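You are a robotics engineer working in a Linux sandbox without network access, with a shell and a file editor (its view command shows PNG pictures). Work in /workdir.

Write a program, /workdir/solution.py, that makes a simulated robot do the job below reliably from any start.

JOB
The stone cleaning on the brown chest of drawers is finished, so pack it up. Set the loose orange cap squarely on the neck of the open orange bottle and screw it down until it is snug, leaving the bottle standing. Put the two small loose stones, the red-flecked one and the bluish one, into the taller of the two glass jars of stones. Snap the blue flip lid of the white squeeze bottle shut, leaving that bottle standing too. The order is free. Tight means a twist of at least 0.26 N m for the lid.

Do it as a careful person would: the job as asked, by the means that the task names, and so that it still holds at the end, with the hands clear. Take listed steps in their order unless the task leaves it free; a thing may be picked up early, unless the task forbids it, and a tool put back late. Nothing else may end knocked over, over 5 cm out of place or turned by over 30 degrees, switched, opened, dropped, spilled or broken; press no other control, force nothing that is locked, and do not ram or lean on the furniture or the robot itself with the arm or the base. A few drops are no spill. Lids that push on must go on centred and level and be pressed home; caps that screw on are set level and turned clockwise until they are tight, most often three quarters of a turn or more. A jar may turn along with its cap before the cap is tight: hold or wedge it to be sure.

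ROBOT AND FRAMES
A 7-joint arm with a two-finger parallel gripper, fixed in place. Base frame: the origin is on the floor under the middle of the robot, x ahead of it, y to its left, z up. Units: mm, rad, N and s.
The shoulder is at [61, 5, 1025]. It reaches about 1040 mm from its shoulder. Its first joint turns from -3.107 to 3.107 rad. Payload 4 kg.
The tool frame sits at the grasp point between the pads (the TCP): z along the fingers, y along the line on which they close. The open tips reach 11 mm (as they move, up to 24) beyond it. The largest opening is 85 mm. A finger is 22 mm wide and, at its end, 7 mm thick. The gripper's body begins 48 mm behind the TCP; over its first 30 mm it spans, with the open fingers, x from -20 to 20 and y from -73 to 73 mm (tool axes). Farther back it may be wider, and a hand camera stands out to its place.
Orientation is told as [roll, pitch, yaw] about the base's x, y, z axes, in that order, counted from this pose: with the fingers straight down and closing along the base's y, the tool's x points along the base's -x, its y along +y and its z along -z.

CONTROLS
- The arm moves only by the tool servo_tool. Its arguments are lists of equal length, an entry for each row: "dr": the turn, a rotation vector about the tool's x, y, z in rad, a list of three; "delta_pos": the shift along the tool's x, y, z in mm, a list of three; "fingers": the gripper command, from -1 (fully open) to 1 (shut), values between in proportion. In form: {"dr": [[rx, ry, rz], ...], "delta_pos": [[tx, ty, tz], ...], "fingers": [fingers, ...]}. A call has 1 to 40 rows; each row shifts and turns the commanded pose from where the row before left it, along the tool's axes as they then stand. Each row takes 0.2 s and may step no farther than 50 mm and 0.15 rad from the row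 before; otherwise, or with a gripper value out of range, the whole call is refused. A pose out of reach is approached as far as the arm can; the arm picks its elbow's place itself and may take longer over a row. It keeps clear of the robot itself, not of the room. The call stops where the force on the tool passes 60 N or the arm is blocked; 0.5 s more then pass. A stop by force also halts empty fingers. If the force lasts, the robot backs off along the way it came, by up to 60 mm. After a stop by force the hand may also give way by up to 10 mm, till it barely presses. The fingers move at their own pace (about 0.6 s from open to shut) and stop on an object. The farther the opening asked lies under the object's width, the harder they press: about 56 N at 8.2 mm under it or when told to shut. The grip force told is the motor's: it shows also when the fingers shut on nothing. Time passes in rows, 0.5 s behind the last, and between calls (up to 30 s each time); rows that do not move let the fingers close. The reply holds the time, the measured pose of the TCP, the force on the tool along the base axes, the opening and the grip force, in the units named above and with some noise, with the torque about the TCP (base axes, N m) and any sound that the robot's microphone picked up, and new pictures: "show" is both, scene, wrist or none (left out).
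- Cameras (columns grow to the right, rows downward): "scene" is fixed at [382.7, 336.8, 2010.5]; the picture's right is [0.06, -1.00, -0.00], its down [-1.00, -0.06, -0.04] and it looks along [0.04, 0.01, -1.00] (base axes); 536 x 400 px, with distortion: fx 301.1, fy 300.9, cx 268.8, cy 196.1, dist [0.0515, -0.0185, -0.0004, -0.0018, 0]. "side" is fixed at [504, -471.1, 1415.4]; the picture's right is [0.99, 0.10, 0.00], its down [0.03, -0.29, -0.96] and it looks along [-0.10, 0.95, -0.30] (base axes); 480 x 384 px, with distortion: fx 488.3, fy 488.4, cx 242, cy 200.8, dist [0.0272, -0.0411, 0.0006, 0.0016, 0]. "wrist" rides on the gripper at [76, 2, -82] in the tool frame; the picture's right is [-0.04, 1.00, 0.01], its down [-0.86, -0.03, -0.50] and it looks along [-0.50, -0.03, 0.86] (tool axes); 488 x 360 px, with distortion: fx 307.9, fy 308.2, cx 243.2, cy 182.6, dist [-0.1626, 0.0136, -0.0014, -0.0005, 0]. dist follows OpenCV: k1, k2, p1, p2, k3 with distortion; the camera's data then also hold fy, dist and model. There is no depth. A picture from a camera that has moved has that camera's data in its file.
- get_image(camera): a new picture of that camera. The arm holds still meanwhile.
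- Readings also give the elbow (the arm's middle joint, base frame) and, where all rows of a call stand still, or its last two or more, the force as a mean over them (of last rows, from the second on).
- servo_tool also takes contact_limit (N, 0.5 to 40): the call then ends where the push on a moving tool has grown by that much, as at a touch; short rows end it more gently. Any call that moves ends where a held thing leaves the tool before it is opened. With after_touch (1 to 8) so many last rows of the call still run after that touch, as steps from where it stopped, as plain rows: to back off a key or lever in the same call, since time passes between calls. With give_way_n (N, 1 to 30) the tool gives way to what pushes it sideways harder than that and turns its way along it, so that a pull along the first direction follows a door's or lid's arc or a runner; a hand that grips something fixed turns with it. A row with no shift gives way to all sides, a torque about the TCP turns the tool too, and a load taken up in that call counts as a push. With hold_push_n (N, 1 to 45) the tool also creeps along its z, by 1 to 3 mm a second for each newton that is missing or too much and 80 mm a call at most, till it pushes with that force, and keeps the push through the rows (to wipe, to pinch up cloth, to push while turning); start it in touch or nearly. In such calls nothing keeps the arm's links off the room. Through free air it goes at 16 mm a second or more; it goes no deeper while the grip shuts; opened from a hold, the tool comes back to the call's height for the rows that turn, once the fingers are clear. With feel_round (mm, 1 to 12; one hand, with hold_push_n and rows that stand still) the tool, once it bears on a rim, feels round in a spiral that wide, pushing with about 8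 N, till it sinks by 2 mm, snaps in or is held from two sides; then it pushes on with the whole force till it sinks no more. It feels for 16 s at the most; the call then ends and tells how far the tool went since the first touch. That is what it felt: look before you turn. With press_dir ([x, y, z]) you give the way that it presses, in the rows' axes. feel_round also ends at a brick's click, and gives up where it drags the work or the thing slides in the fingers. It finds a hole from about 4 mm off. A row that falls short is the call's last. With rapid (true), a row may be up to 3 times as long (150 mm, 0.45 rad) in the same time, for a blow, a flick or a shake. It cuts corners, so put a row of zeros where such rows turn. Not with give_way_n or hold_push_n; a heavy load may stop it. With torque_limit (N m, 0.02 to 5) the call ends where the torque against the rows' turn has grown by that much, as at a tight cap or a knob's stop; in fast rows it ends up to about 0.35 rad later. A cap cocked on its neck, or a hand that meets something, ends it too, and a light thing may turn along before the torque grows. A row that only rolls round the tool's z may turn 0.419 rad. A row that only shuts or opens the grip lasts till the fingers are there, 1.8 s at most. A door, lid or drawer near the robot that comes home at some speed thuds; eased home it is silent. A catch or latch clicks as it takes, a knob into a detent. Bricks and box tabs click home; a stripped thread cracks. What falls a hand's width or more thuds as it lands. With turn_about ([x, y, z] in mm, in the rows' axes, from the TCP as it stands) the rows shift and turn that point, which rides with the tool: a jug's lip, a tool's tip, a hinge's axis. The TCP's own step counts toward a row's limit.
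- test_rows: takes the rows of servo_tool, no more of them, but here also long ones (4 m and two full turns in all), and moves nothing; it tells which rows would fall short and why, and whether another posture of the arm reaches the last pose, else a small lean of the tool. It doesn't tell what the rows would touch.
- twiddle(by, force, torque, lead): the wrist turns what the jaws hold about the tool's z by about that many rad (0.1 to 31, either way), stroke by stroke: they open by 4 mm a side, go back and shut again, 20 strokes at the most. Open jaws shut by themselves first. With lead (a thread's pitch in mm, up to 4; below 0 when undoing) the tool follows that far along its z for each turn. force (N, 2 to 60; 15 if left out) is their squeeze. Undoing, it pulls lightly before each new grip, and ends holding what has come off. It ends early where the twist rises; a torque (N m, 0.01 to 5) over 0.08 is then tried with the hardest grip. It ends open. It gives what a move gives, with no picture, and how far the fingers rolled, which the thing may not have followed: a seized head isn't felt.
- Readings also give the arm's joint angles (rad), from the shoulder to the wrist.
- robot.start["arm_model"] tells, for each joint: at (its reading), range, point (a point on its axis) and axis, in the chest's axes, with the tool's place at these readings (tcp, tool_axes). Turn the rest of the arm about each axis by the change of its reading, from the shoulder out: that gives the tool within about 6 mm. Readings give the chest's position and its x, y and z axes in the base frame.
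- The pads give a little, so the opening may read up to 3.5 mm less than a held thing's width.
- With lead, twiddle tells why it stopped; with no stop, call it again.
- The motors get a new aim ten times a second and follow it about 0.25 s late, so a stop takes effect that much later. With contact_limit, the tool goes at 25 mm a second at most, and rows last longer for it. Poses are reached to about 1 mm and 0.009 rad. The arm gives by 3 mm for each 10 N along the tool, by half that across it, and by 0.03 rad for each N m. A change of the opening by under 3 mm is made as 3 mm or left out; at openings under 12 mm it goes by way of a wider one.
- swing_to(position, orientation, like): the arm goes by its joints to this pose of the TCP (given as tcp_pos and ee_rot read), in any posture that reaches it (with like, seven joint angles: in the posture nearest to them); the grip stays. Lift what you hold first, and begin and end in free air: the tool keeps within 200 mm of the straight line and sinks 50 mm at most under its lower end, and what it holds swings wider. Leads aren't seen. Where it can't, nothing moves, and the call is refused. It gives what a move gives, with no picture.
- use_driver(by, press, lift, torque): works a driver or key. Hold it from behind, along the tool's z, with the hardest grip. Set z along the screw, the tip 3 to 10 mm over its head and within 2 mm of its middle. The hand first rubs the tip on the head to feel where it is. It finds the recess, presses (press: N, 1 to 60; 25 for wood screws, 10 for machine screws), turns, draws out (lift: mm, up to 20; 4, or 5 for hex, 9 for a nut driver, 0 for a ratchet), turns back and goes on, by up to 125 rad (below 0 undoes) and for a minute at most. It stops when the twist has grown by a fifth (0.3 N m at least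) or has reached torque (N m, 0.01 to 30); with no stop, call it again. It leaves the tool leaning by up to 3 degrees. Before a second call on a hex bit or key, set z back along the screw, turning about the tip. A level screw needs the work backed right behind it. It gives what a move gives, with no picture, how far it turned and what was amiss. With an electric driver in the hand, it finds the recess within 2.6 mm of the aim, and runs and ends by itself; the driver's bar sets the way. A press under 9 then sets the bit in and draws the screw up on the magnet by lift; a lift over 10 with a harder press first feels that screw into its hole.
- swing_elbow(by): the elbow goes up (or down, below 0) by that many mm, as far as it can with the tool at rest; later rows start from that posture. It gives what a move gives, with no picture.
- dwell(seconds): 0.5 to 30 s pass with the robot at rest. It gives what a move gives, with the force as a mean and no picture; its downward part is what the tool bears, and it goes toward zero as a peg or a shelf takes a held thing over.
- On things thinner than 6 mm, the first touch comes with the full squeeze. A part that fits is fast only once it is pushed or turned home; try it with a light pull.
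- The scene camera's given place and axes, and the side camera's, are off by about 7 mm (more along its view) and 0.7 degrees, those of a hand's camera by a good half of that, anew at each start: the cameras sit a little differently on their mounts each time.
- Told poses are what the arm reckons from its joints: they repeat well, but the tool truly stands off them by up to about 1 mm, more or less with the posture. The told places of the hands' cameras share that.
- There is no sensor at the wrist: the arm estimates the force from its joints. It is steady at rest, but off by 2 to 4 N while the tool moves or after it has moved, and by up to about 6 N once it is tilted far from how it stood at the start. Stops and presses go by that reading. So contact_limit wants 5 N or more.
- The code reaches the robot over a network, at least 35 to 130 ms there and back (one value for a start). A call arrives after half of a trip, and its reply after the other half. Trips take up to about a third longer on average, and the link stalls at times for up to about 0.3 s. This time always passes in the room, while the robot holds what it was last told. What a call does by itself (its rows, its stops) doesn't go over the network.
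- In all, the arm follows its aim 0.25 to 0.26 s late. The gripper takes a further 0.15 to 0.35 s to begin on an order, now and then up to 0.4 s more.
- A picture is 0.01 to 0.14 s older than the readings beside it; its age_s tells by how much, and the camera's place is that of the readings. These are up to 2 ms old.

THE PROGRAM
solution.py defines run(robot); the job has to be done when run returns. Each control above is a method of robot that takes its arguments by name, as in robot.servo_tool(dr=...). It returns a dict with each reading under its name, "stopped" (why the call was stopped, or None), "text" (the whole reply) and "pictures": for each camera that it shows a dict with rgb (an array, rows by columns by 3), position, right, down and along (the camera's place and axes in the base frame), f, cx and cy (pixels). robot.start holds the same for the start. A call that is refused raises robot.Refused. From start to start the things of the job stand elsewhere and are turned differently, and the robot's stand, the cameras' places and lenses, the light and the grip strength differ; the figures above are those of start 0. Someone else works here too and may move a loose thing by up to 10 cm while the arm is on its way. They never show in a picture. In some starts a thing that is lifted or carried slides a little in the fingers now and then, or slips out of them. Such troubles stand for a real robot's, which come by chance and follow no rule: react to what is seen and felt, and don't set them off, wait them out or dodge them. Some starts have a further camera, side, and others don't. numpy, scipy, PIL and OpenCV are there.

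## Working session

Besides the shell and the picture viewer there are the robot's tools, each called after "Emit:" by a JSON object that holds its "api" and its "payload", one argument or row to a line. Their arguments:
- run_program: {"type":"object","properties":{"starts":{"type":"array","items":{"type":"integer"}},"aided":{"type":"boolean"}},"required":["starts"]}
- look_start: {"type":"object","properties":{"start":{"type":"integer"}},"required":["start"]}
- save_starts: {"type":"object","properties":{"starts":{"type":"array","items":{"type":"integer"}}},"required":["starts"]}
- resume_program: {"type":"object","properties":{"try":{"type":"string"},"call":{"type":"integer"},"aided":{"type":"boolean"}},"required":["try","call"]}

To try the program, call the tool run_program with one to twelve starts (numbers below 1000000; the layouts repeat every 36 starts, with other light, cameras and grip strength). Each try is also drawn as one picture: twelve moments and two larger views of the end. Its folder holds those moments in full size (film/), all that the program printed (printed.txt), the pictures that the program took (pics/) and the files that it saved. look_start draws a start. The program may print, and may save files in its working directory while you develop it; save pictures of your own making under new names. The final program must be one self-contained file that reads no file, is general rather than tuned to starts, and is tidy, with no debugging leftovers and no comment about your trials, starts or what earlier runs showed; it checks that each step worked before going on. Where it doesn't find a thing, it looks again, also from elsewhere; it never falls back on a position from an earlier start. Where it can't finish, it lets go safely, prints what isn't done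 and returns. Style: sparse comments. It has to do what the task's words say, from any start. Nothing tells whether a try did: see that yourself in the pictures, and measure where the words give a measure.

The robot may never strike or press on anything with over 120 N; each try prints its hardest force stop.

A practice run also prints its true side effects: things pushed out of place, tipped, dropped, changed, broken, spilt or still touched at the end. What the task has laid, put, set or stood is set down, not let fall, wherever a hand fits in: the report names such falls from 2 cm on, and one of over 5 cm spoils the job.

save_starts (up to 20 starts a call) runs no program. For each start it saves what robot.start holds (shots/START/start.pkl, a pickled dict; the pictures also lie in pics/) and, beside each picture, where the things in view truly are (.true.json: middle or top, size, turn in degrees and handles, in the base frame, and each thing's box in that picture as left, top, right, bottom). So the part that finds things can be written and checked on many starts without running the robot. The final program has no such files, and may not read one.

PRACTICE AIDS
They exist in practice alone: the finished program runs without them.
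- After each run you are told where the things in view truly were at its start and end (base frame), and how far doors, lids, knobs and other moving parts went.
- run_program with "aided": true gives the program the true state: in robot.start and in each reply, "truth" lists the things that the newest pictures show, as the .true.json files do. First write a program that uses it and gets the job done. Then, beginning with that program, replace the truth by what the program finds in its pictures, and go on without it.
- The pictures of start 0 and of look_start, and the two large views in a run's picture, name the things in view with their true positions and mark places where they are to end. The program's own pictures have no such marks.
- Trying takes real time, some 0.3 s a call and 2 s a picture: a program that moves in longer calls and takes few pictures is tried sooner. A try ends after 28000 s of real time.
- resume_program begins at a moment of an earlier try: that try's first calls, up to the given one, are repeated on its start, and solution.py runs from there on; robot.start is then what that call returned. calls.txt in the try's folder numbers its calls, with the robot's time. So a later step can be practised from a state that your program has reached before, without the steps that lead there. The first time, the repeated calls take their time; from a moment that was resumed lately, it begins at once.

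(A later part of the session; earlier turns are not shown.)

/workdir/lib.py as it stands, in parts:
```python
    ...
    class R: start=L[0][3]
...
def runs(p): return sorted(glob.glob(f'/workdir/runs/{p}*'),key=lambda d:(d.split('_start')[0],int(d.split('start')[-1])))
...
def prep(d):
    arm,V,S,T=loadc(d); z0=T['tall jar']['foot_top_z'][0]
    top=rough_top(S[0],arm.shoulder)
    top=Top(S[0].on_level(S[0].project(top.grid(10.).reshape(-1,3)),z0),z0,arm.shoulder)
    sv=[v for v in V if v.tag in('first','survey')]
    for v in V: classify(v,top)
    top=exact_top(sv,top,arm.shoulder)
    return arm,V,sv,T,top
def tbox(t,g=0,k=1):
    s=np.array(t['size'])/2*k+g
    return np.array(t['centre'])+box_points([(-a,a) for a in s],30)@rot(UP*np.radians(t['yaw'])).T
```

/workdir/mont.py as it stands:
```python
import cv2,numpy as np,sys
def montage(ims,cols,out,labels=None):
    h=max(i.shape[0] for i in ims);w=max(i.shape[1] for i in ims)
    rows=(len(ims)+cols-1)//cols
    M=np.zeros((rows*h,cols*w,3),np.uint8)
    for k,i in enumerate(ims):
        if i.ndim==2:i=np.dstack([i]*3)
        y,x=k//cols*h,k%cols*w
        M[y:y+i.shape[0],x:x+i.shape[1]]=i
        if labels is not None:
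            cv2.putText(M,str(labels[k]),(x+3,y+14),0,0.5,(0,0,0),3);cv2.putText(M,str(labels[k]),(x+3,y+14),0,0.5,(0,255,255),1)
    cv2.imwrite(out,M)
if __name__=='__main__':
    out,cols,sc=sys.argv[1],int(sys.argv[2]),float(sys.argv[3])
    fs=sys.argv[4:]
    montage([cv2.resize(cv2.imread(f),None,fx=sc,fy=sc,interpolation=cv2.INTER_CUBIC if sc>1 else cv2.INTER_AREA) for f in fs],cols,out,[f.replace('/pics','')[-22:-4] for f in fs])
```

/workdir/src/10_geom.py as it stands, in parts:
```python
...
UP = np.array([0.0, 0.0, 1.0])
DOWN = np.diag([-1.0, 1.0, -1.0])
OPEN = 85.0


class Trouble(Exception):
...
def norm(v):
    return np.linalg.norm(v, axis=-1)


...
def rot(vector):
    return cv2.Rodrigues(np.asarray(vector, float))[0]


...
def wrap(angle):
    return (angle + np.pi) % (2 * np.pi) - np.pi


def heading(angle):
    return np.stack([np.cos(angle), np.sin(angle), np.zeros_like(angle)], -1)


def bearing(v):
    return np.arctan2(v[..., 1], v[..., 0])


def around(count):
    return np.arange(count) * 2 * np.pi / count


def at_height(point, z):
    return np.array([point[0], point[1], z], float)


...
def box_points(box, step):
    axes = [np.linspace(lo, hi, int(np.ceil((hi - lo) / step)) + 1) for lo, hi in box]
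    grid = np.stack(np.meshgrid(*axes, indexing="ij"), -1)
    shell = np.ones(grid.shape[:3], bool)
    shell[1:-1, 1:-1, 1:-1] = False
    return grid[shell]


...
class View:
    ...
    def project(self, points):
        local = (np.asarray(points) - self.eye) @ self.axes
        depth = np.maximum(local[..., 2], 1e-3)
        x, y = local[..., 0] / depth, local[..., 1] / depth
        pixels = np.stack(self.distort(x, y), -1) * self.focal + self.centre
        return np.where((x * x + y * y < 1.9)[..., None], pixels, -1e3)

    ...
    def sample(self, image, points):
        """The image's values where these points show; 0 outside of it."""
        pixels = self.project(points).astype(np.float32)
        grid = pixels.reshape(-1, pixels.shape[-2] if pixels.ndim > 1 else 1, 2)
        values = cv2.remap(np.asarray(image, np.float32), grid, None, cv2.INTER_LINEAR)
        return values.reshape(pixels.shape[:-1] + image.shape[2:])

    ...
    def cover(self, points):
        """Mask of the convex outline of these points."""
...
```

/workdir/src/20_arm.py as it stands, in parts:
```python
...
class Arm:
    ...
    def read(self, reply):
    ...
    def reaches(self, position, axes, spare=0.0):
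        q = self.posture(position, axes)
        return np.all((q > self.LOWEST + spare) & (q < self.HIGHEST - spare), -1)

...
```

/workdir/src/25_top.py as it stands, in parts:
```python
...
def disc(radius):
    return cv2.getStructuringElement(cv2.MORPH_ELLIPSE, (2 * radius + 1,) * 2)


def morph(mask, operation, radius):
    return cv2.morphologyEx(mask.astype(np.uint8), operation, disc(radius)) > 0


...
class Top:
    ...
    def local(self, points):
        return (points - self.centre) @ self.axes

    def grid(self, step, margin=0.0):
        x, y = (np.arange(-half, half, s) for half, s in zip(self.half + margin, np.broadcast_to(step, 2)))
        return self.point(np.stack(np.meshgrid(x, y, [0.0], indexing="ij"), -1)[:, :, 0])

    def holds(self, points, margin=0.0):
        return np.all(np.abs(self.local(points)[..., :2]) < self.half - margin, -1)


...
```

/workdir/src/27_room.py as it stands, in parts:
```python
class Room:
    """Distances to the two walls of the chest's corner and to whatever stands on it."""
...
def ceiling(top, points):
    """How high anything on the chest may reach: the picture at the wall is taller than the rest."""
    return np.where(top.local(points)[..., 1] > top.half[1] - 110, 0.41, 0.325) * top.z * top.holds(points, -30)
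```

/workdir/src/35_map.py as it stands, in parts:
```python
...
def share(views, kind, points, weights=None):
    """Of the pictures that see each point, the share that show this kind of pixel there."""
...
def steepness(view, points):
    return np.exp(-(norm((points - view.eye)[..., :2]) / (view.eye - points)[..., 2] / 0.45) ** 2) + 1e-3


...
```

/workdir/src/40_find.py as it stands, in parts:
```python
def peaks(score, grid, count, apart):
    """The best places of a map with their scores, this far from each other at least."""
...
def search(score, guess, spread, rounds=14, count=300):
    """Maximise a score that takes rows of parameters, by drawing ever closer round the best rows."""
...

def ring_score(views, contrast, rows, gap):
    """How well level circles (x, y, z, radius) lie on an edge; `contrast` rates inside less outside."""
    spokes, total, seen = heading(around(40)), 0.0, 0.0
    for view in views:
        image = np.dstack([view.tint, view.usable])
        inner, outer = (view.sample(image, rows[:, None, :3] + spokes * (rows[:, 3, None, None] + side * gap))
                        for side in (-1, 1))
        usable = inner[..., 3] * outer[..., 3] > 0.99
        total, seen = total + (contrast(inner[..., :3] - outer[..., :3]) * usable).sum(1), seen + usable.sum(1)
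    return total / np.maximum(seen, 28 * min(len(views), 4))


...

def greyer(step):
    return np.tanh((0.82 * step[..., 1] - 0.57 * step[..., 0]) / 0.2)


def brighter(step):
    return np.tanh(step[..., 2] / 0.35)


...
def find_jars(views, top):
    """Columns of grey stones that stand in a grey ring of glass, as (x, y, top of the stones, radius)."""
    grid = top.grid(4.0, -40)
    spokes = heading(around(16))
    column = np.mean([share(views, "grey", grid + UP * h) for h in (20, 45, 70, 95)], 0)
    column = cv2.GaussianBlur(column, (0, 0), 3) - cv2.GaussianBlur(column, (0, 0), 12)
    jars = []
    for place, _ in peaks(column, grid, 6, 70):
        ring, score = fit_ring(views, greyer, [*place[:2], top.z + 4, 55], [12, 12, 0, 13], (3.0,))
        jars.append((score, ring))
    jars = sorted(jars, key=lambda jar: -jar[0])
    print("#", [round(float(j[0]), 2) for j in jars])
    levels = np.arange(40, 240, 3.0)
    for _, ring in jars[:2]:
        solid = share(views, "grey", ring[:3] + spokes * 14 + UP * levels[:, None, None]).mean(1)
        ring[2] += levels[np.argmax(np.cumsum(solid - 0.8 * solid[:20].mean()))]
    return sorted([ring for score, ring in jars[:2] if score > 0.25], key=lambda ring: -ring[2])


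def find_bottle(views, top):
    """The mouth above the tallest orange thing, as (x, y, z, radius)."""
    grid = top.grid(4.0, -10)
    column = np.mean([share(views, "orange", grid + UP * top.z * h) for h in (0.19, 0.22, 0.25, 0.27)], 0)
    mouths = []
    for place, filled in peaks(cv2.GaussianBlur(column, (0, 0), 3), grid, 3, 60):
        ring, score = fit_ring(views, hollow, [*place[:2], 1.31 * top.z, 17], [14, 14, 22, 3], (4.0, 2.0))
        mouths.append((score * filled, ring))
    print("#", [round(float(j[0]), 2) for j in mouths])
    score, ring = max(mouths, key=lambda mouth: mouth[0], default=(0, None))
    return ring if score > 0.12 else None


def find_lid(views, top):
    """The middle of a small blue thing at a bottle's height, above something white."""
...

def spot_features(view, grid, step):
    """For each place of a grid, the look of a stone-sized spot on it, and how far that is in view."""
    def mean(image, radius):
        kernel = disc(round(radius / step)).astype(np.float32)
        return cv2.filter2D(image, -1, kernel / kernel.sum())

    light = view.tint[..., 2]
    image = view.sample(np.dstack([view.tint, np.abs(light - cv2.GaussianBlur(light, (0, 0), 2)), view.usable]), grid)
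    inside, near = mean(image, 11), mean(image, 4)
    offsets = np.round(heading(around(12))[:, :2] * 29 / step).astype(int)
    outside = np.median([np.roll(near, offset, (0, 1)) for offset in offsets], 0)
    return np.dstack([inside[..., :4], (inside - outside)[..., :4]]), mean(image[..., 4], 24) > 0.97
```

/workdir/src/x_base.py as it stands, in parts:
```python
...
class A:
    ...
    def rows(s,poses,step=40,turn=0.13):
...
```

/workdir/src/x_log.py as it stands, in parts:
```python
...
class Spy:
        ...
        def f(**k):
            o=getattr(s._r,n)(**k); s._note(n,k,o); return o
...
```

View /workdir/v/a.png

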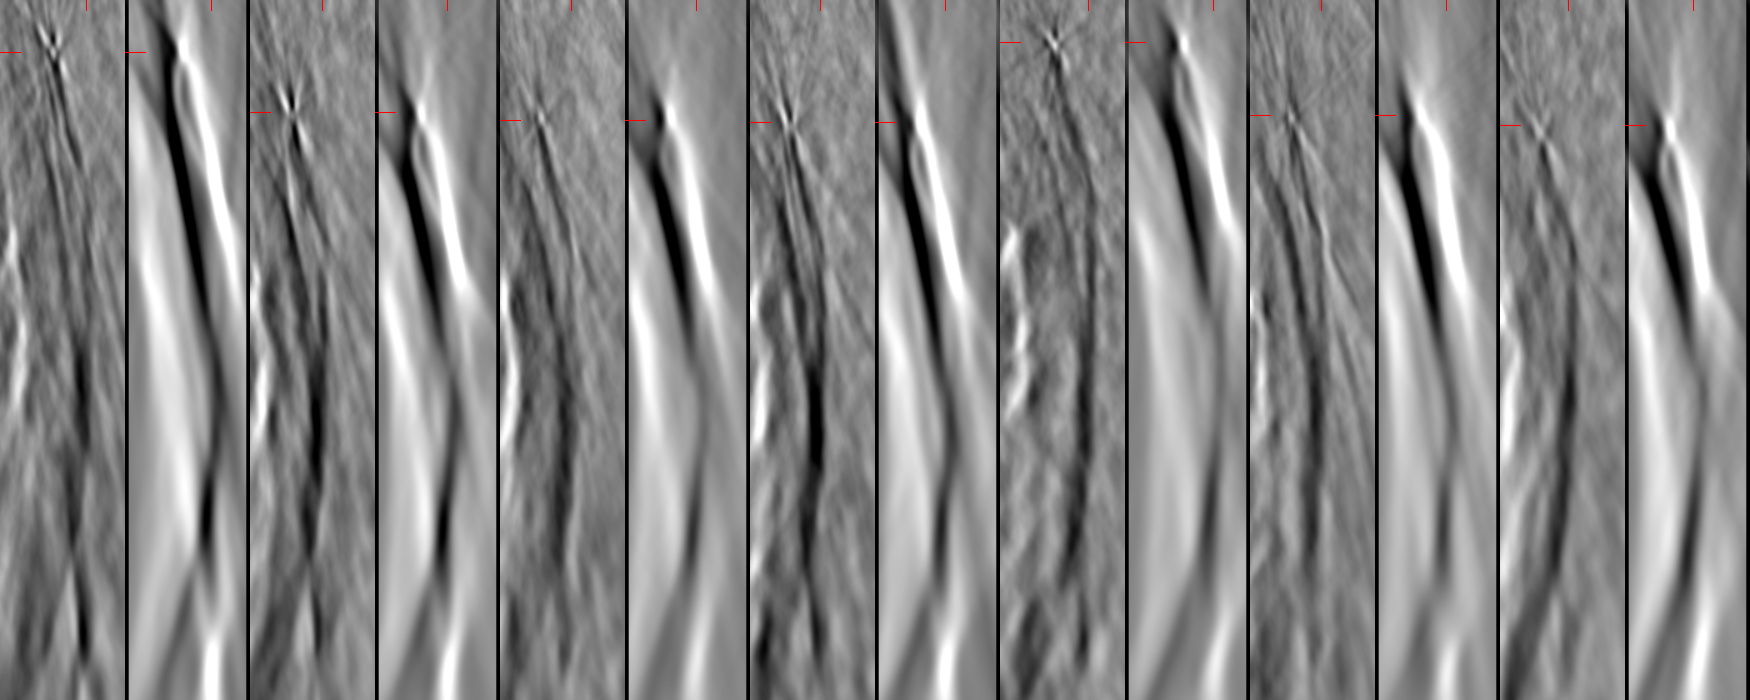

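```bash
cd /workdir && python3 - <<'E'
s=open('/workdir/src/40_find.py').read()
s=s.replace("""        jars.append((score, ring))
""","""        within = ring_score(views, greyer, ring * [[1, 1, 1, part] for part in (0.72, 0.76, 0.8)], 3.0).min()
        jars.append((min(score, 0.2 - within), ring))
""")
s=s[:s.index('def spot_features')]+'''def spot_looks(view, grid, step):
    """For each place of a grid: the tint and speckle of a stone-sized spot, and how much bare wood lies round it."""
    def mean(image, radius):
        kernel = disc(round(radius / step)).astype(np.float32)
        return cv2.filter2D(image, -1, kernel / kernel.sum())

    light = view.tint[..., 2]
    speckle = np.abs(light - cv2.GaussianBlur(light, (0, 0), 2))
    image = view.sample(np.dstack([view.tint, speckle, view.usable, view.bare]), grid)
    rim = (mean(image[..., 4:], 36) * 36 ** 2 - mean(image[..., 4:], 26) * 26 ** 2) / (36 ** 2 - 26 ** 2)
    return np.dstack([mean(image[..., :5], 10), rim[..., 1] / np.maximum(rim[..., 0], 0.5)]).transpose(2, 0, 1)


'''
open('/workdir/src/40_find.py','w').write(s)
E
cat > t11.py <<'E'
from lib import *
for d in runs('01'):
    arm,V,sv,T,top=prep(d); t=time.time()
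    tc=lambda n: at_height(T[n]['centre'],T[n]['foot_top_z'][1])
    print=lambda *a: sys.stdout.write(' '.join(map(str,a))+' ')
    sys.modules['lib'].print=print
    print(d[-7:])
    J=find_jars(sv,top)
    for j,n in zip(J,('tall jar','short jar')): print((j[:3]-tc(n)).round(),round(T[n]['size'][2]/j[3],2))
    g=top.grid(2.,20)+UP*12
    L=np.array([spot_looks(v,g,2.) for v in sv])
    for n in ('jasper stone','sodalite stone','lid'):
        i=np.unravel_index(np.argmin(norm(g-T[n]['centre'])),g.shape[:2]); f=L[:,:,i[0],i[1]]; f=f[f[:,4]>.98]
        print(n[0],len(f),(np.median(f,0)[[0,1,2,3,5]]*100).astype(int))
    print('\n')
E
python3 t11.py | sed 's/  */ /g; s/, /,/g; s/0\.\([0-9]\)/.\1/g'
```

```text
_start1 # [.34,.33,.15,.13,.06,.01] [ 0. -0. -36.] 4.11 [ -0. 0. -35.] 3.4 j 9 [-8 20 31 9 99] s 7 [-38 38 45 8 99] l 11 [ 29 -32 54 1 98] 
 _start2 # [.29,.27,.17,.15,.06,-.01] [ 0. 0. -25.] 4.12 [ 1. -0. -42.] 3.37 j 7 [-5 21 35 12 98] s 7 [-28 35 63 9 99] l 8 [ 15 -54 52 1 84] 
 _start3 # [.32,.3,.07,.06,.05,.04] [ 1. -0. -34.] 4.08 [ 0. -1. -36.] 3.38 j 7 [-6 23 53 9 66] s 12 [-36 39 67 11 99] l 11 [ 22 -52 59 3 97] 
 _start4 # [.37,.35,.14,.12,.06,.05] [ -0. 0. -58.] 4.09 [ -1. 1. -33.] 3.45 j 8 [-8 16 29 11 99] s 9 [-34 33 41 10 83] l 8 [ 16 -26 59 0 95] 
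 _start7 # [.32,.24,.16,.1,.05,-.01] [ -2. -1. -37.] 4.07 j 8 [-15 23 33 5 99] s 5 [-32 37 39 3 99] l 10 [-20 -30 47 1 99] 
 _start8 # [.33,.28,.14,.11,.09,.08] [ 0. 0. -46.] 4.09 [ -0. -0. -41.] 3.39 j 11 [-7 18 23 6 99] s 12 [-32 33 59 7 94] l 13 [ 15 -44 59 2 99] 
 start11 # [.36,.25,.17,.13,.11,.06] [ 1. 1. -46.] 4.14 j 12 [-5 15 25 9 99] s 10 [-32 31 51 7 99] l 12 [ 19 -49 50 0 98] 
 start13 # [.34,.32,.15,.14,.07,.05] [ 2. -1. -38.] 4.04 [ -0. -1. -36.] 3.43 j 9 [-4 21 8 10 99] s 5 [-38 40 -3 10 99] l 7 [ 19 -32 42 0 98] 
 start15 # [.33,.31,.15,.1,-.01,-.02] [ 1. 2. -39.] 4.13 [ 1. 1. -44.] 3.47 j 8 [-5 19 42 12 94] s 7 [-41 42 18 10 58] l 8 [ 19 -38 47 0 93] 
 start16 # [.32,.31,.18,.12,.1,.09] [ -1. 2. -49.] 4.09 [ -1. 1. -39.] 3.42 j 12 [-5 11 38 9 95] s 14 [-30 27 63 10 84] l 13 [ 20 -31 45 1 95] 
 start18 # [.34,.32,.16,.07,.06,.04] [ 0. 1. -34.] 4.07 [ 1. 1. -40.] 3.4 j 9 [-5 18 29 11 99] s 11 [-34 32 56 10 99] l 11 [ 28 -26 54 1 87] 
 start19 # [.34,.32,.15,.14,.12,-.01] [ -2. 1. -42.] 4.14 [ -1. -0. -40.] 3.46 j 7 [-2 27 25 10 99] s 7 [-35 44 56 8 99] l 5 [ 20 -48 55 1 79] 
 _start0 # [.35,.3,.19,.17,-.11,-.13] [ -0. -0. -37.] 4.18 [ -1. -1. -43.] 3.48 j 6 [-8 15 11 12 98] s 9 [-38 33 46 9 99] l 11 [ 16 -31 48 1 93] 
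 _start5 # [.35,.31,.08,.04,-.03,-.04] [ 2. 0. -41.] 4.12 [ 1. -0. -26.] 3.41 j 7 [-6 20 16 8 78] s 6 [-39 33 39 7 99] l 13 [ 12 -33 48 1 99] 
 _start6 # [.35,.34,.15,.12,.12,.03] [ -1. -1. -39.] 4.16 [ 0. 0. -43.] 3.38 j 10 [-4 22 36 11 99] s 10 [-36 36 52 11 99] l 12 [ 8 -59 59 1 96] 
 _start9 # [.33,.27,.19,.08,.05,.02] [ -0. -0. -41.] 4.09 [ -0. -0. -42.] 3.43 j 14 [-3 15 16 12 97] s 10 [-28 35 47 10 74] l 14 [ 10 -33 63 2 98] 
 start10 # [.33,.32,.15,.14,.11,.11] [ 2. 0. -40.] 4.09 [ 1. 1. -39.] 3.44 j 10 [-4 18 38 10 85] s 12 [-32 29 60 9 98] l 11 [ 23 -29 47 1 97] 
 start12 # [.33,.28,.15,.08,.07,-.11] [ 0. -1. -43.] 4.18 [ 0. 1. -38.] 3.39 j 11 [-6 13 30 10 99] s 10 [-37 27 55 11 99] l 12 [ 22 -36 58 1 93] 
 start14 # [.35,.32,.17,.16,.15,.05] [ 0. -0. -35.] 4.13 [ -0. -0. -37.] 3.39 j 11 [-5 16 43 9 99] s 12 [-36 28 61 9 99] l 14 [ 16 -37 48 2 91] 
 start17 # [.34,.32,.16,.11,.08,-.09] [ -0. -0. -44.] 4.11 [ 0. -1. -45.] 3.42 j 12 [-4 12 37 8 96] s 9 [-35 25 73 7 97] l 12 [ 19 -38 60 1 96] 
 start38 # [.33,.28,.14,.11,.11,.1] [ 2. -0. -58.] 4.14 [ 0. 1. -39.] 3.46 j 10 [-9 20 34 11 90] s 10 [-30 34 65 9 82] l 11 [ 13 -34 58 2 98] 
 start40 # [.32,.31,.08,.06,.04,.03] [ 1. 0. -61.] 4.13 [ 1. 1. -54.] 3.42 j 10 [-5 15 33 10 99] s 10 [-32 26 34 8 53] l 10 [ 7 -31 61 0 97] 
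 start49 # [.37,.31,.16,.13,.09,.07] [ 2. 0. -44.] 4.12 [ 2. 0. -42.] 3.39 j 11 [-4 19 22 9 99] s 13 [-38 33 14 8 70] l 14 [ 19 -29 42 1 90] 
 start51 # [.3,.3,.14,.08,.06,.02] [ -2. -1. -42.] 4.2 [ -1. 1. -41.] 3.45 j 10 [-1 24 41 12 98] s 10 [-44 41 13 10 50] l 9 [ 24 -22 40 0 98] 
 
```

```bash
cd /workdir && python3 - <<'E'
s=open('/workdir/src/40_find.py').read()
s=s.replace("if score > 0.25], key=lambda ring: -ring[2])","if score > 0.2], key=lambda ring: -ring[2] - 4 * ring[3])")
s=s.replace("1.31 * top.z, 17], [14, 14, 22, 3]","1.29 * top.z, 17], [14, 14, 20, 3]")
a=s.index('def ring_score'); b=s.index('def greyer')
s=s[:a]+'''def ring_score(views, contrast, rows, gap, depth=0.0):
    """How well level circles (x, y, z, radius), or drums this deep under them, lie on an edge.

    `contrast` rates the step in tint from outside to inside."""
    spokes, total, seen = heading(around(40)), 0.0, 0.0
    for view in views:
        image = np.dstack([view.tint, view.usable])
        near_side = (view.eye - rows[:, :3]) @ spokes.T > rows[:, 3:]
        centres = rows[:, None, :3] - UP * depth * near_side[..., None]
        inner, outer = (view.sample(image, centres + spokes * (rows[:, 3, None, None] + side * gap))
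                        for side in (-1, 1))
        usable = inner[..., 3] * outer[..., 3] > 0.99
        total, seen = total + (contrast(inner[..., :3] - outer[..., :3]) * usable).sum(1), seen + usable.sum(1)
    return total / np.maximum(seen, 28 * min(len(views), 4))


def fit_ring(views, contrast, guess, spread, gaps=(2.5, 0.8), depth=0.0):
    for gap in gaps:
        guess, score = search(lambda rows: ring_score(views, contrast, rows, gap, depth), guess, spread)
        spread = np.minimum(spread, gap)
    return guess, ring_score(views, contrast, guess[None], max(gap, 2.0), depth)[0]


'''+s[b:]
s=s.replace('''def brighter(step):
    return np.tanh(step[..., 2] / 0.35)''','''def more_orange(step):
    return np.tanh((step[..., 2] - step[..., 1]) / 0.8)''')
s+='''def ramp(value, zero, one):
    return np.clip((value - zero) / (one - zero), 0, 1)


def find_small(views, top, jars):
    """The likeliest places of the cap and the stones, for those that are seen."""
    grid = top.grid(2.0, 5) + UP * 12
    scores, seen = 0.0, 0.0
    for view in views:
        red, blue, light, speckle, usable, alone = spot_looks(view, grid, 2.0)
        stone = ramp(speckle, 0.015, 0.05) * ramp(light, -0.35, -0.1)
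        looks = [stone * ramp(blue, 0.05, 0.12) * ramp(red, -0.25, -0.16) * ramp(red, 0.15, 0.05)
                 * ramp(0.57 * blue + 0.82 * red, -0.04, 0.01),
                 stone * ramp(blue, 0.15, 0.25) * ramp(blue, 0.7, 0.55) * ramp(red, -0.18, -0.26),
                 ramp(0.5 * light - blue, 0.3, 0.45) * ramp(light, 0.1, 0.3) * ramp(speckle, 0.1, 0.06)]
        weight = (usable > 0.98) * np.sqrt(steepness(view, grid))
        scores, seen = scores + np.array(looks) * ramp(alone, 0.2, 0.6) * weight, seen + weight
    scores /= np.maximum(seen, 0.8)
    for jar in jars:
        scores *= norm(grid[..., :2] - jar[:2]) > jar[3] + 5
    found = {}
    for name, score in zip((RED_STONE, BLUE_STONE, CAP), scores):
        best = peaks(cv2.GaussianBlur(score, (0, 0), 2), grid, 2, 40)
        print("#", [round(float(j[1]), 2) for j in best])
        if best and best[0][1] > 0.3:
            found[name] = best[0][0]
    return found


def lid_outline(lid):
    """Points on the collar and on the flap of a lid (x, y, z of the collar's top, radius, hinge bearing, opening)."""
    centre, radius, out = lid[:3], lid[3], heading(lid[4])
    ring = heading(around(20)) * radius
    flap = np.vstack([ring, ring + UP * 0.4 * radius]) - out * 1.05 * radius
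    return (centre + np.vstack([ring, ring - UP * 0.85 * radius]),
            centre + out * 1.05 * radius + flap @ rot(np.cross(UP, out) * lid[5]).T)


def fit_lid(views, guess, spread):
    """The lid whose outline best covers the blue patches, and how well it does."""
    patches = []
    for view in views:
        zone = view.cover(np.asarray(guess[:3]) + box_points([(-65, 65), (-65, 65), (-15, 40)], 200)) & view.usable
        if zone.any():
            x, y, w, h = cv2.boundingRect(zone.astype(np.uint8))
            blue = ramp(view.tint[..., 1], 0.3, 0.6)
            patches.append((view, (x, y), ((2 * blue - 1) * zone)[y:y + h, x:x + w].astype(np.float32)))

    def overlap(lid):
        parts, total, area = lid_outline(lid), 0.0, 1.0
        for view, corner, blue in patches:
            mask = np.zeros(blue.shape, np.uint8)
            for part in parts:
                pixels = np.round((view.project(part) - corner) * 16).astype(np.int32)
                cv2.fillConvexPoly(mask, cv2.convexHull(pixels), 1, shift=4)
            count = cv2.countNonZero(mask)
            total, area = total + cv2.mean(blue, mask)[0] * count, area + count
        return total, area

    lid, _ = search(lambda rows: np.array([overlap(row)[0] for row in rows]), guess, spread, 18, 120)
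    return lid, np.divide(*overlap(lid))


'''
open('/workdir/src/40_find.py','w').write(s)
s=open('/workdir/src/10_geom.py').read()
s=s.replace('OPEN = 85.0\n','OPEN = 85.0\nRED_STONE, BLUE_STONE, CAP = "red-flecked stone", "bluish stone", "orange cap"\n')
open('/workdir/src/10_geom.py','w').write(s)
E
cat > t11.py <<'E'
from lib import *
for d in runs('01'):
    arm,V,sv,T,top=prep(d); t=time.time()
    tc=lambda n: at_height(T[n]['centre'],T[n]['foot_top_z'][1])
    print=lambda *a: sys.stdout.write(' '.join(map(str,a))+' ')
    sys.modules['lib'].print=print
    print(d[-2:])
    J=[np.r_[tc(n),T[n]['size'][1]/2] for n in ('tall jar','short jar')]
    F=find_small(sv,top,J)
    print([int(norm((F[k]-T[n]['centre'])[:2])) if k in F else None for k,n in zip((RED_STONE,BLUE_STONE,CAP),('jasper stone','sodalite stone','lid'))])
    c,s=fit_ring(sv,more_orange,[*F[CAP][:2],top.z+24,20],[10,10,0,3],depth=24); print('cap',c[:2]-tc('lid')[:2],'%.1f %.2f'%(2*c[3]-T['lid']['size'][0],s))
    W=[v for v in V if v.tag=='cleaner bottle']
    if W: c,s=fit_ring(W,hollow,[*(tc('cleaner bottle')+[2,-2,-12]),17],[5,5,10,3]); print('m',c[:3]-tc('cleaner bottle'),'%.1f %.2f'%(2*c[3]-T['lid']['size'][0],s))
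    sys.modules['lib'].print=lambda *a:0
    l=find_lid(sv,top); W=[v for v in V if v.tag=='cream cleanser flip lid']; L=T['cream cleanser flip lid']
    c,s=fit_lid(W,[*l,19,0,2.1],[14,14,12,3,np.pi,.6]); print('lid',c[:3]+heading(c[4])*1.05*c[3]-L['pivot'],'%.1f %.0f %.0f %.2f'%(c[3],np.degrees(wrap(c[4]-bearing(np.cross(L['axis'],UP)))),np.degrees(c[5])-L['now'],s))
    print('%.0fs\n'%(time.time()-t))
E
python3 t11.py | sed 's/  */ /g; s/, /,/g; s/\b0\.\([0-9]\)/.\1/g'
```

```text
t1 # [1.0,.41] # [.99,.7] # [1.0,.53] [2,2,0] cap [.5 .4] -1.0 .57 m [ .2 -.2 -13.3] -6.3 .84 lid [ .7 .7 -.1] 17.8 -0 -5 .91 3s
 t2 # [.78,.73] # [.93,.6] # [.94,.48] [3,1,4] cap [-.5 1.1] -1.3 .57 m [ 0. .2 -18.1] -6.6 .88 lid [-.4 -.1 -1.7] 20.5 -0 -1 .97 3s
 t3 # [.97,.37] # [.98,.76] # [.93,.5] [3,2,0] cap [ .6 -.7] -1.5 .60 m [ .1 -.2 -14. ] -6.5 .86 lid [ .6 -.1 .2] 17.5 -1 -2 .94 3s
 t4 # [.98,.26] # [.86,.63] # [.99,.47] [0,3,6] cap [-.6 .8] -.2 .45 m [ -.4 .3 -16.4] -6.4 .72 lid [.3 .1 .2] 21.0 0 -3 .82 3s
 t7 # [.88,.38] # [.61,.52] # [.96,.31] [6,4,5] cap [-2.2 .5] -1.2 .38 m [ -.7 -.7 -13.6] -6.6 .63 lid [-.1 0. .3] 18.0 -0 -2 .79 4s
 t8 # [.99,.43] # [.84,.68] # [.97,.62] [2,1,4] cap [ .2 -1.3] -1.4 .50 m [ .2 -.1 -15.7] -7.6 .82 lid [ .2 -.8 -.8] 18.9 -1 -1 .96 3s
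 11 # [.98,.37] # [.96,.74] # [1.0,.55] [2,1,4] cap [.8 .8] -1.1 .58 m [ .1 .2 -15.1] -6.4 .79 lid [ .4 -.3 -.4] 17.5 0 -1 .93 3s
 13 # [.99,.35] # [.81,.64] # [.98,.38] [1,2,1] cap [-.3 -.1] -2.1 .52 m [ -.3 -.6 -13.7] -6.8 .83 lid [ .6 -.9 -.9] 17.6 0 -0 .95 3s
 15 # [.8,.34] # [.83,.78] # [.9,.44] [7,3,1] cap [.6 2. ] -1.4 .49 lid [ .8 .6 -.6] 20.3 -0 -2 .97 3s
 16 # [.83,.33] # [.74,.46] # [.91,.61] [2,3,1] cap [-1.2 .8] -1.1 .42 m [ -1.1 .3 -15.7] -7.2 .75 lid [-.7 1.2 -.5] 20.6 -0 1 .93 3s
 18 # [1.0,.28] # [.89,.77] # [.86,.65] [1,1,3] cap [-.2 -.8] -2.3 .43 m [ .5 -.6 -13.3] -6.4 .82 lid [ .1 -0. -.7] 18.2 -1 -0 .96 3s
 19 # [1.0,.67] # [.98,.6] # [.98,.32] [1,1,8] cap [-1.8 1. ] -1.2 .56 m [ .1 .4 -17.2] -6.8 .81 lid [-.2 -0. -1.3] 19.6 -1 -2 .97 2s
 t0 # [.89,.24] # [.99,.48] # [.98,.58] [5,0,2] cap [-.2 -1.4] -1.5 .51 m [ -.8 -.3 -14.5] -7.0 .80 lid [ .7 -.1 -0. ] 19.0 0 -4 .83 4s
 t5 # [.94,.27] # [.97,.61] # [.96,.29] [2,3,4] cap [-.1 .9] -3.2 .48 m [ .9 1. -15.2] -6.6 .84 lid [-0. -.5 1.4] 17.1 -1 0 .87 3s
 t6 # [1.0,.37] # [.96,.61] # [.96,.58] [0,2,3] cap [-.7 -.9] -2.4 .64 m [ -.6 -.4 -14.3] -6.7 .87 lid [ .4 -.9 -.4] 20.0 0 -1 .97 3s
 t9 # [.86,.62] # [.85,.67] # [.97,.29] [2,0,8] cap [-1.4 1. ] -3.1 .52 m [ .5 -.4 -14. ] -6.7 .83 lid [-.7 -.1 1. ] 19.4 -0 -2 .96 4s
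 10 # [.99,.23] # [.91,.35] # [.99,.49] [1,0,2] cap [ 1.4 -.7] -1.6 .56 m [ .6 .2 -14.3] -6.3 .79 lid [ 1.7 -.2 -.3] 18.4 0 -0 .96 4s
 12 # [.84,.25] # [.86,.37] # [.95,.4] [1,2,1] cap [ .2 -.9] -2.0 .56 m [ .6 -.4 -14.4] -6.7 .80 lid [ 1.1 -.7 .8] 19.3 -1 -4 .86 3s
 14 # [.98,.26] # [.93,.43] # [.94,.45] [0,2,4] cap [-.5 -1. ] -2.1 .51 m [ -0. -.5 -14.2] -6.5 .82 lid [-.4 -.6 .1] 18.7 -0 1 .67 3s
 17 # [.78,.43] # [.91,.49] # [.99,.55] [4,2,2] cap [-.5 .3] -1.2 .57 m [ -.3 .1 -14.7] -6.7 .79 lid [ .3 .3 -.1] 18.8 -1 -0 .96 3s
 38 # [.87,.52] # [.83,.53] # [.97,.4] [4,2,7] cap [.9 1.8] -1.8 .48 m [ 0. .4 -17.6] -6.8 .86 lid [-.5 -.1 -.3] 20.6 -1 -2 .97 4s
 40 # [.99,.29] # [.79,.49] # [1.0,.59] [1,4,5] cap [1. .4] -.6 .52 m [ .6 -.1 -16.1] -6.1 .75 lid [ 1.1 -.8 -.5] 21.0 -0 -3 .75 4s
 49 # [.99,.36] # [.9,.53] # [.91,.62] [0,0,1] cap [1.7 1. ] -3.0 .46 m [ .4 .2 -14.9] -6.9 .84 lid [ 2.3 -.4 -.7] 17.5 1 -0 .95 3s
 51 # [.88,.33] # [.77,.61] # [.78,.22] [7,7,2] cap [-1.7 1. ] -.8 .51 m [ -.9 .5 -14.4] -7.4 .78 lid [-1. .6 .1] 20.0 -0 -2 .96 3s
 
```

```bash
cd /workdir && python3 - <<'E'
s=open('/workdir/src/40_find.py').read()
a=s.index("        weight = (usable > 0.98)"); b=s.index("def lid_outline")
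s=s[:a]+'''        weight = (usable > 0.98) * np.sqrt(steepness(view, grid))
        scores, seen = scores + np.array(looks + [ramp(alone, 0.2, 0.7)]) * weight, seen + weight
    *scores, alone = scores / np.maximum(seen, 0.8)
    for jar in jars:
        alone *= norm(grid[..., :2] - jar[:2]) > jar[3] + 5
    halo = disc(16) - np.pad(disc(14), 2)
    found = {}
    for name, score in zip((RED_STONE, BLUE_STONE, CAP), scores):
        score = cv2.GaussianBlur(score, (0, 0), 2.5)
        best = peaks((score - 0.7 * cv2.dilate(score, halo)) * alone, grid, 2, 40)
        print("#", [round(float(j[1]), 2) for j in best])
        if best and best[0][1] > 0.35:
            weight = score * (norm(grid - best[0][0]) < 22)
            found[name] = np.tensordot(weight, grid, 2) / weight.sum()
    return found


'''+s[b:]
open('/workdir/src/40_find.py','w').write(s)
E
cat > src/45_scene.py <<'E'
class Scene:
    """Where the things of the job are, and how high the rest reaches."""

    def __init__(self, views, top):
        self.top = top
        self.jars = find_jars(views, top)
        self.mouth = find_bottle(views, top)
        self.lid = find_lid(views, top)
        self.small = find_small(views, top, self.jars)
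        self.grid = top.grid(5.0, 60)
        self.heights = self.carve(views)

    def distance(self, place):
        return norm(self.grid[..., :2] - place[:2])

    def carve(self, views):
        """Heights of the columns through which bare wood is not seen."""
        top, grid = self.top, self.grid
        inside = top.holds(grid, 10)
        taken = (share(views, "bare", grid, steepness) < 0.45) & inside
        for place in self.small.values():
            taken &= self.distance(place) > 24
        for jar in self.jars:
            taken &= self.distance(jar) > jar[3] + 5
        taken = ndimage.binary_fill_holes(morph(taken, cv2.MORPH_OPEN, 2))
        near = morph(taken, cv2.MORPH_DILATE, 4) & inside
        levels = np.arange(5.0, 0.41 * top.z, 10)
        voxels = grid[near][:, None] + UP * levels[:, None]
        votes = sum(view.sample(morph(view.bare, cv2.MORPH_OPEN, 3), voxels) for view in views)
        heights = np.zeros(taken.shape, np.float32)
        standing = np.cumsum(np.where(votes < 1.5, 1.0, -np.where(taken[near], 0.7, 1.0)[:, None]), 1)
        heights[near] = (levels[standing.argmax(1)] + 5) * (standing.max(1) > 0)
        heights = np.maximum(cv2.morphologyEx(heights, cv2.MORPH_CLOSE, disc(3)), 35 * taken)
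        heights = np.where(inside, heights, cv2.dilate(heights * taken, disc(6)))
        return np.minimum(heights, ceiling(top, grid))

    def room(self, without=None):
        heights = self.heights
        posts = [(place, 20, 25) for name, place in self.small.items() if name != without]
        posts += [(jar, jar[3], tall * jar[3]) for jar, tall in zip(self.jars, JAR_HEIGHTS)]
        if self.mouth is not None:
            posts.append((self.mouth, 21, self.mouth[2] + 25 - self.top.z))
        if self.lid is not None:
            posts.append((self.lid, 35, self.lid[2] + 45 - self.top.z))
        for place, radius, height in posts:
            heights = np.maximum(heights, height * (self.distance(place) < radius))
        corner = self.top.local(self.grid[0, 0])
        return Room(self.top, lambda points: ndimage.map_coordinates(
            heights, np.moveaxis(self.top.local(points) - corner, -1, 0)[:2] / 5.0, order=0))


E
sed -i 's/^OPEN = 85.0$/OPEN = 85.0\nJAR_HEIGHTS = 4.13, 3.45  # of the tall and the short jar, in radii/' src/10_geom.py
cat > t13.py <<'E'
from lib import *
ims=[]
for d in runs('011')+runs('010')[::3]:
    arm,V,sv,T,top=prep(d); t=time.time()
    out=[]; sys.modules['lib'].print=lambda *a: out.append(a[1])
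    S=Scene(sv,top); R=S.room(); print(d[-2:],out[-3:],round(time.time()-t))
    pickle.dump((arm.__dict__|{'robot':None,'reply':None},S,T),open('cache/S'+d.split('/')[-1],'wb'))
    h=(R.distance==0).sum(2)*5-30
    im=cv2.resize(cv2.applyColorMap(np.clip(h*.7,0,255).astype(np.uint8),cv2.COLORMAP_TURBO),None,fx=1.7,fy=1.7,interpolation=0)
    for n,x in T.items():
        if 'size' in x and n!='field stone' and max(x['size'])<500:
            p=((top.local(tbox(x))-R.low)[:,1::-1]/5+.5)*1.7
            c=cv2.applyColorMap(np.uint8([[min(255,x['size'][2]*.7)]]),cv2.COLORMAP_TURBO)[0,0].tolist()
            cv2.polylines(im,[cv2.convexHull(p.astype(np.int32))],True,(255,255,255),3);cv2.polylines(im,[cv2.convexHull(p.astype(np.int32))],True,c,2)
    ims.append(np.ascontiguousarray(np.rot90(im)))
montage(ims,4,'v/a.png')
E
python3 t13.py
```

```text
t0 [[0.76, 0.1], [0.96, 0.27], [0.92, 0.18]] 10
t5 [[0.87, 0.13], [0.92, 0.29], [0.92, 0.11]] 9
t6 [[0.96, 0.12], [0.91, 0.29], [0.88, 0.14]] 9
t9 [[0.79, 0.23], [0.68, 0.34], [0.9, 0.07]] 9
10 [[0.9, 0.09], [0.8, 0.15], [0.95, 0.12]] 9
12 [[0.74, 0.07], [0.73, 0.15], [0.89, 0.15]] 9
14 [[0.93, 0.09], [0.83, 0.13], [0.9, 0.17]] 9
17 [[0.67, 0.18], [0.82, 0.11], [0.95, 0.17]] 9
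38 [[0.74, 0.17], [0.7, 0.17], [0.9, 0.14]] 9
40 [[0.94, 0.09], [0.64, 0.17], [0.95, 0.13]] 9
49 [[0.94, 0.14], [0.76, 0.2], [0.85, 0.17]] 9
51 [[0.73, 0.14], [0.59, 0.4], [0.65, 0.08]] 9
t1 [[0.96, 0.17], [0.95, 0.21], [0.97, 0.16]] 9
t4 [[0.92, 0.16], [0.73, 0.23], [0.95, 0.15]] 7
11 [[0.94, 0.14], [0.89, 0.42], [0.97, 0.25]] 9
16 [[0.75, 0.14], [0.53, 0.19], [0.78, 0.2]] 9
```

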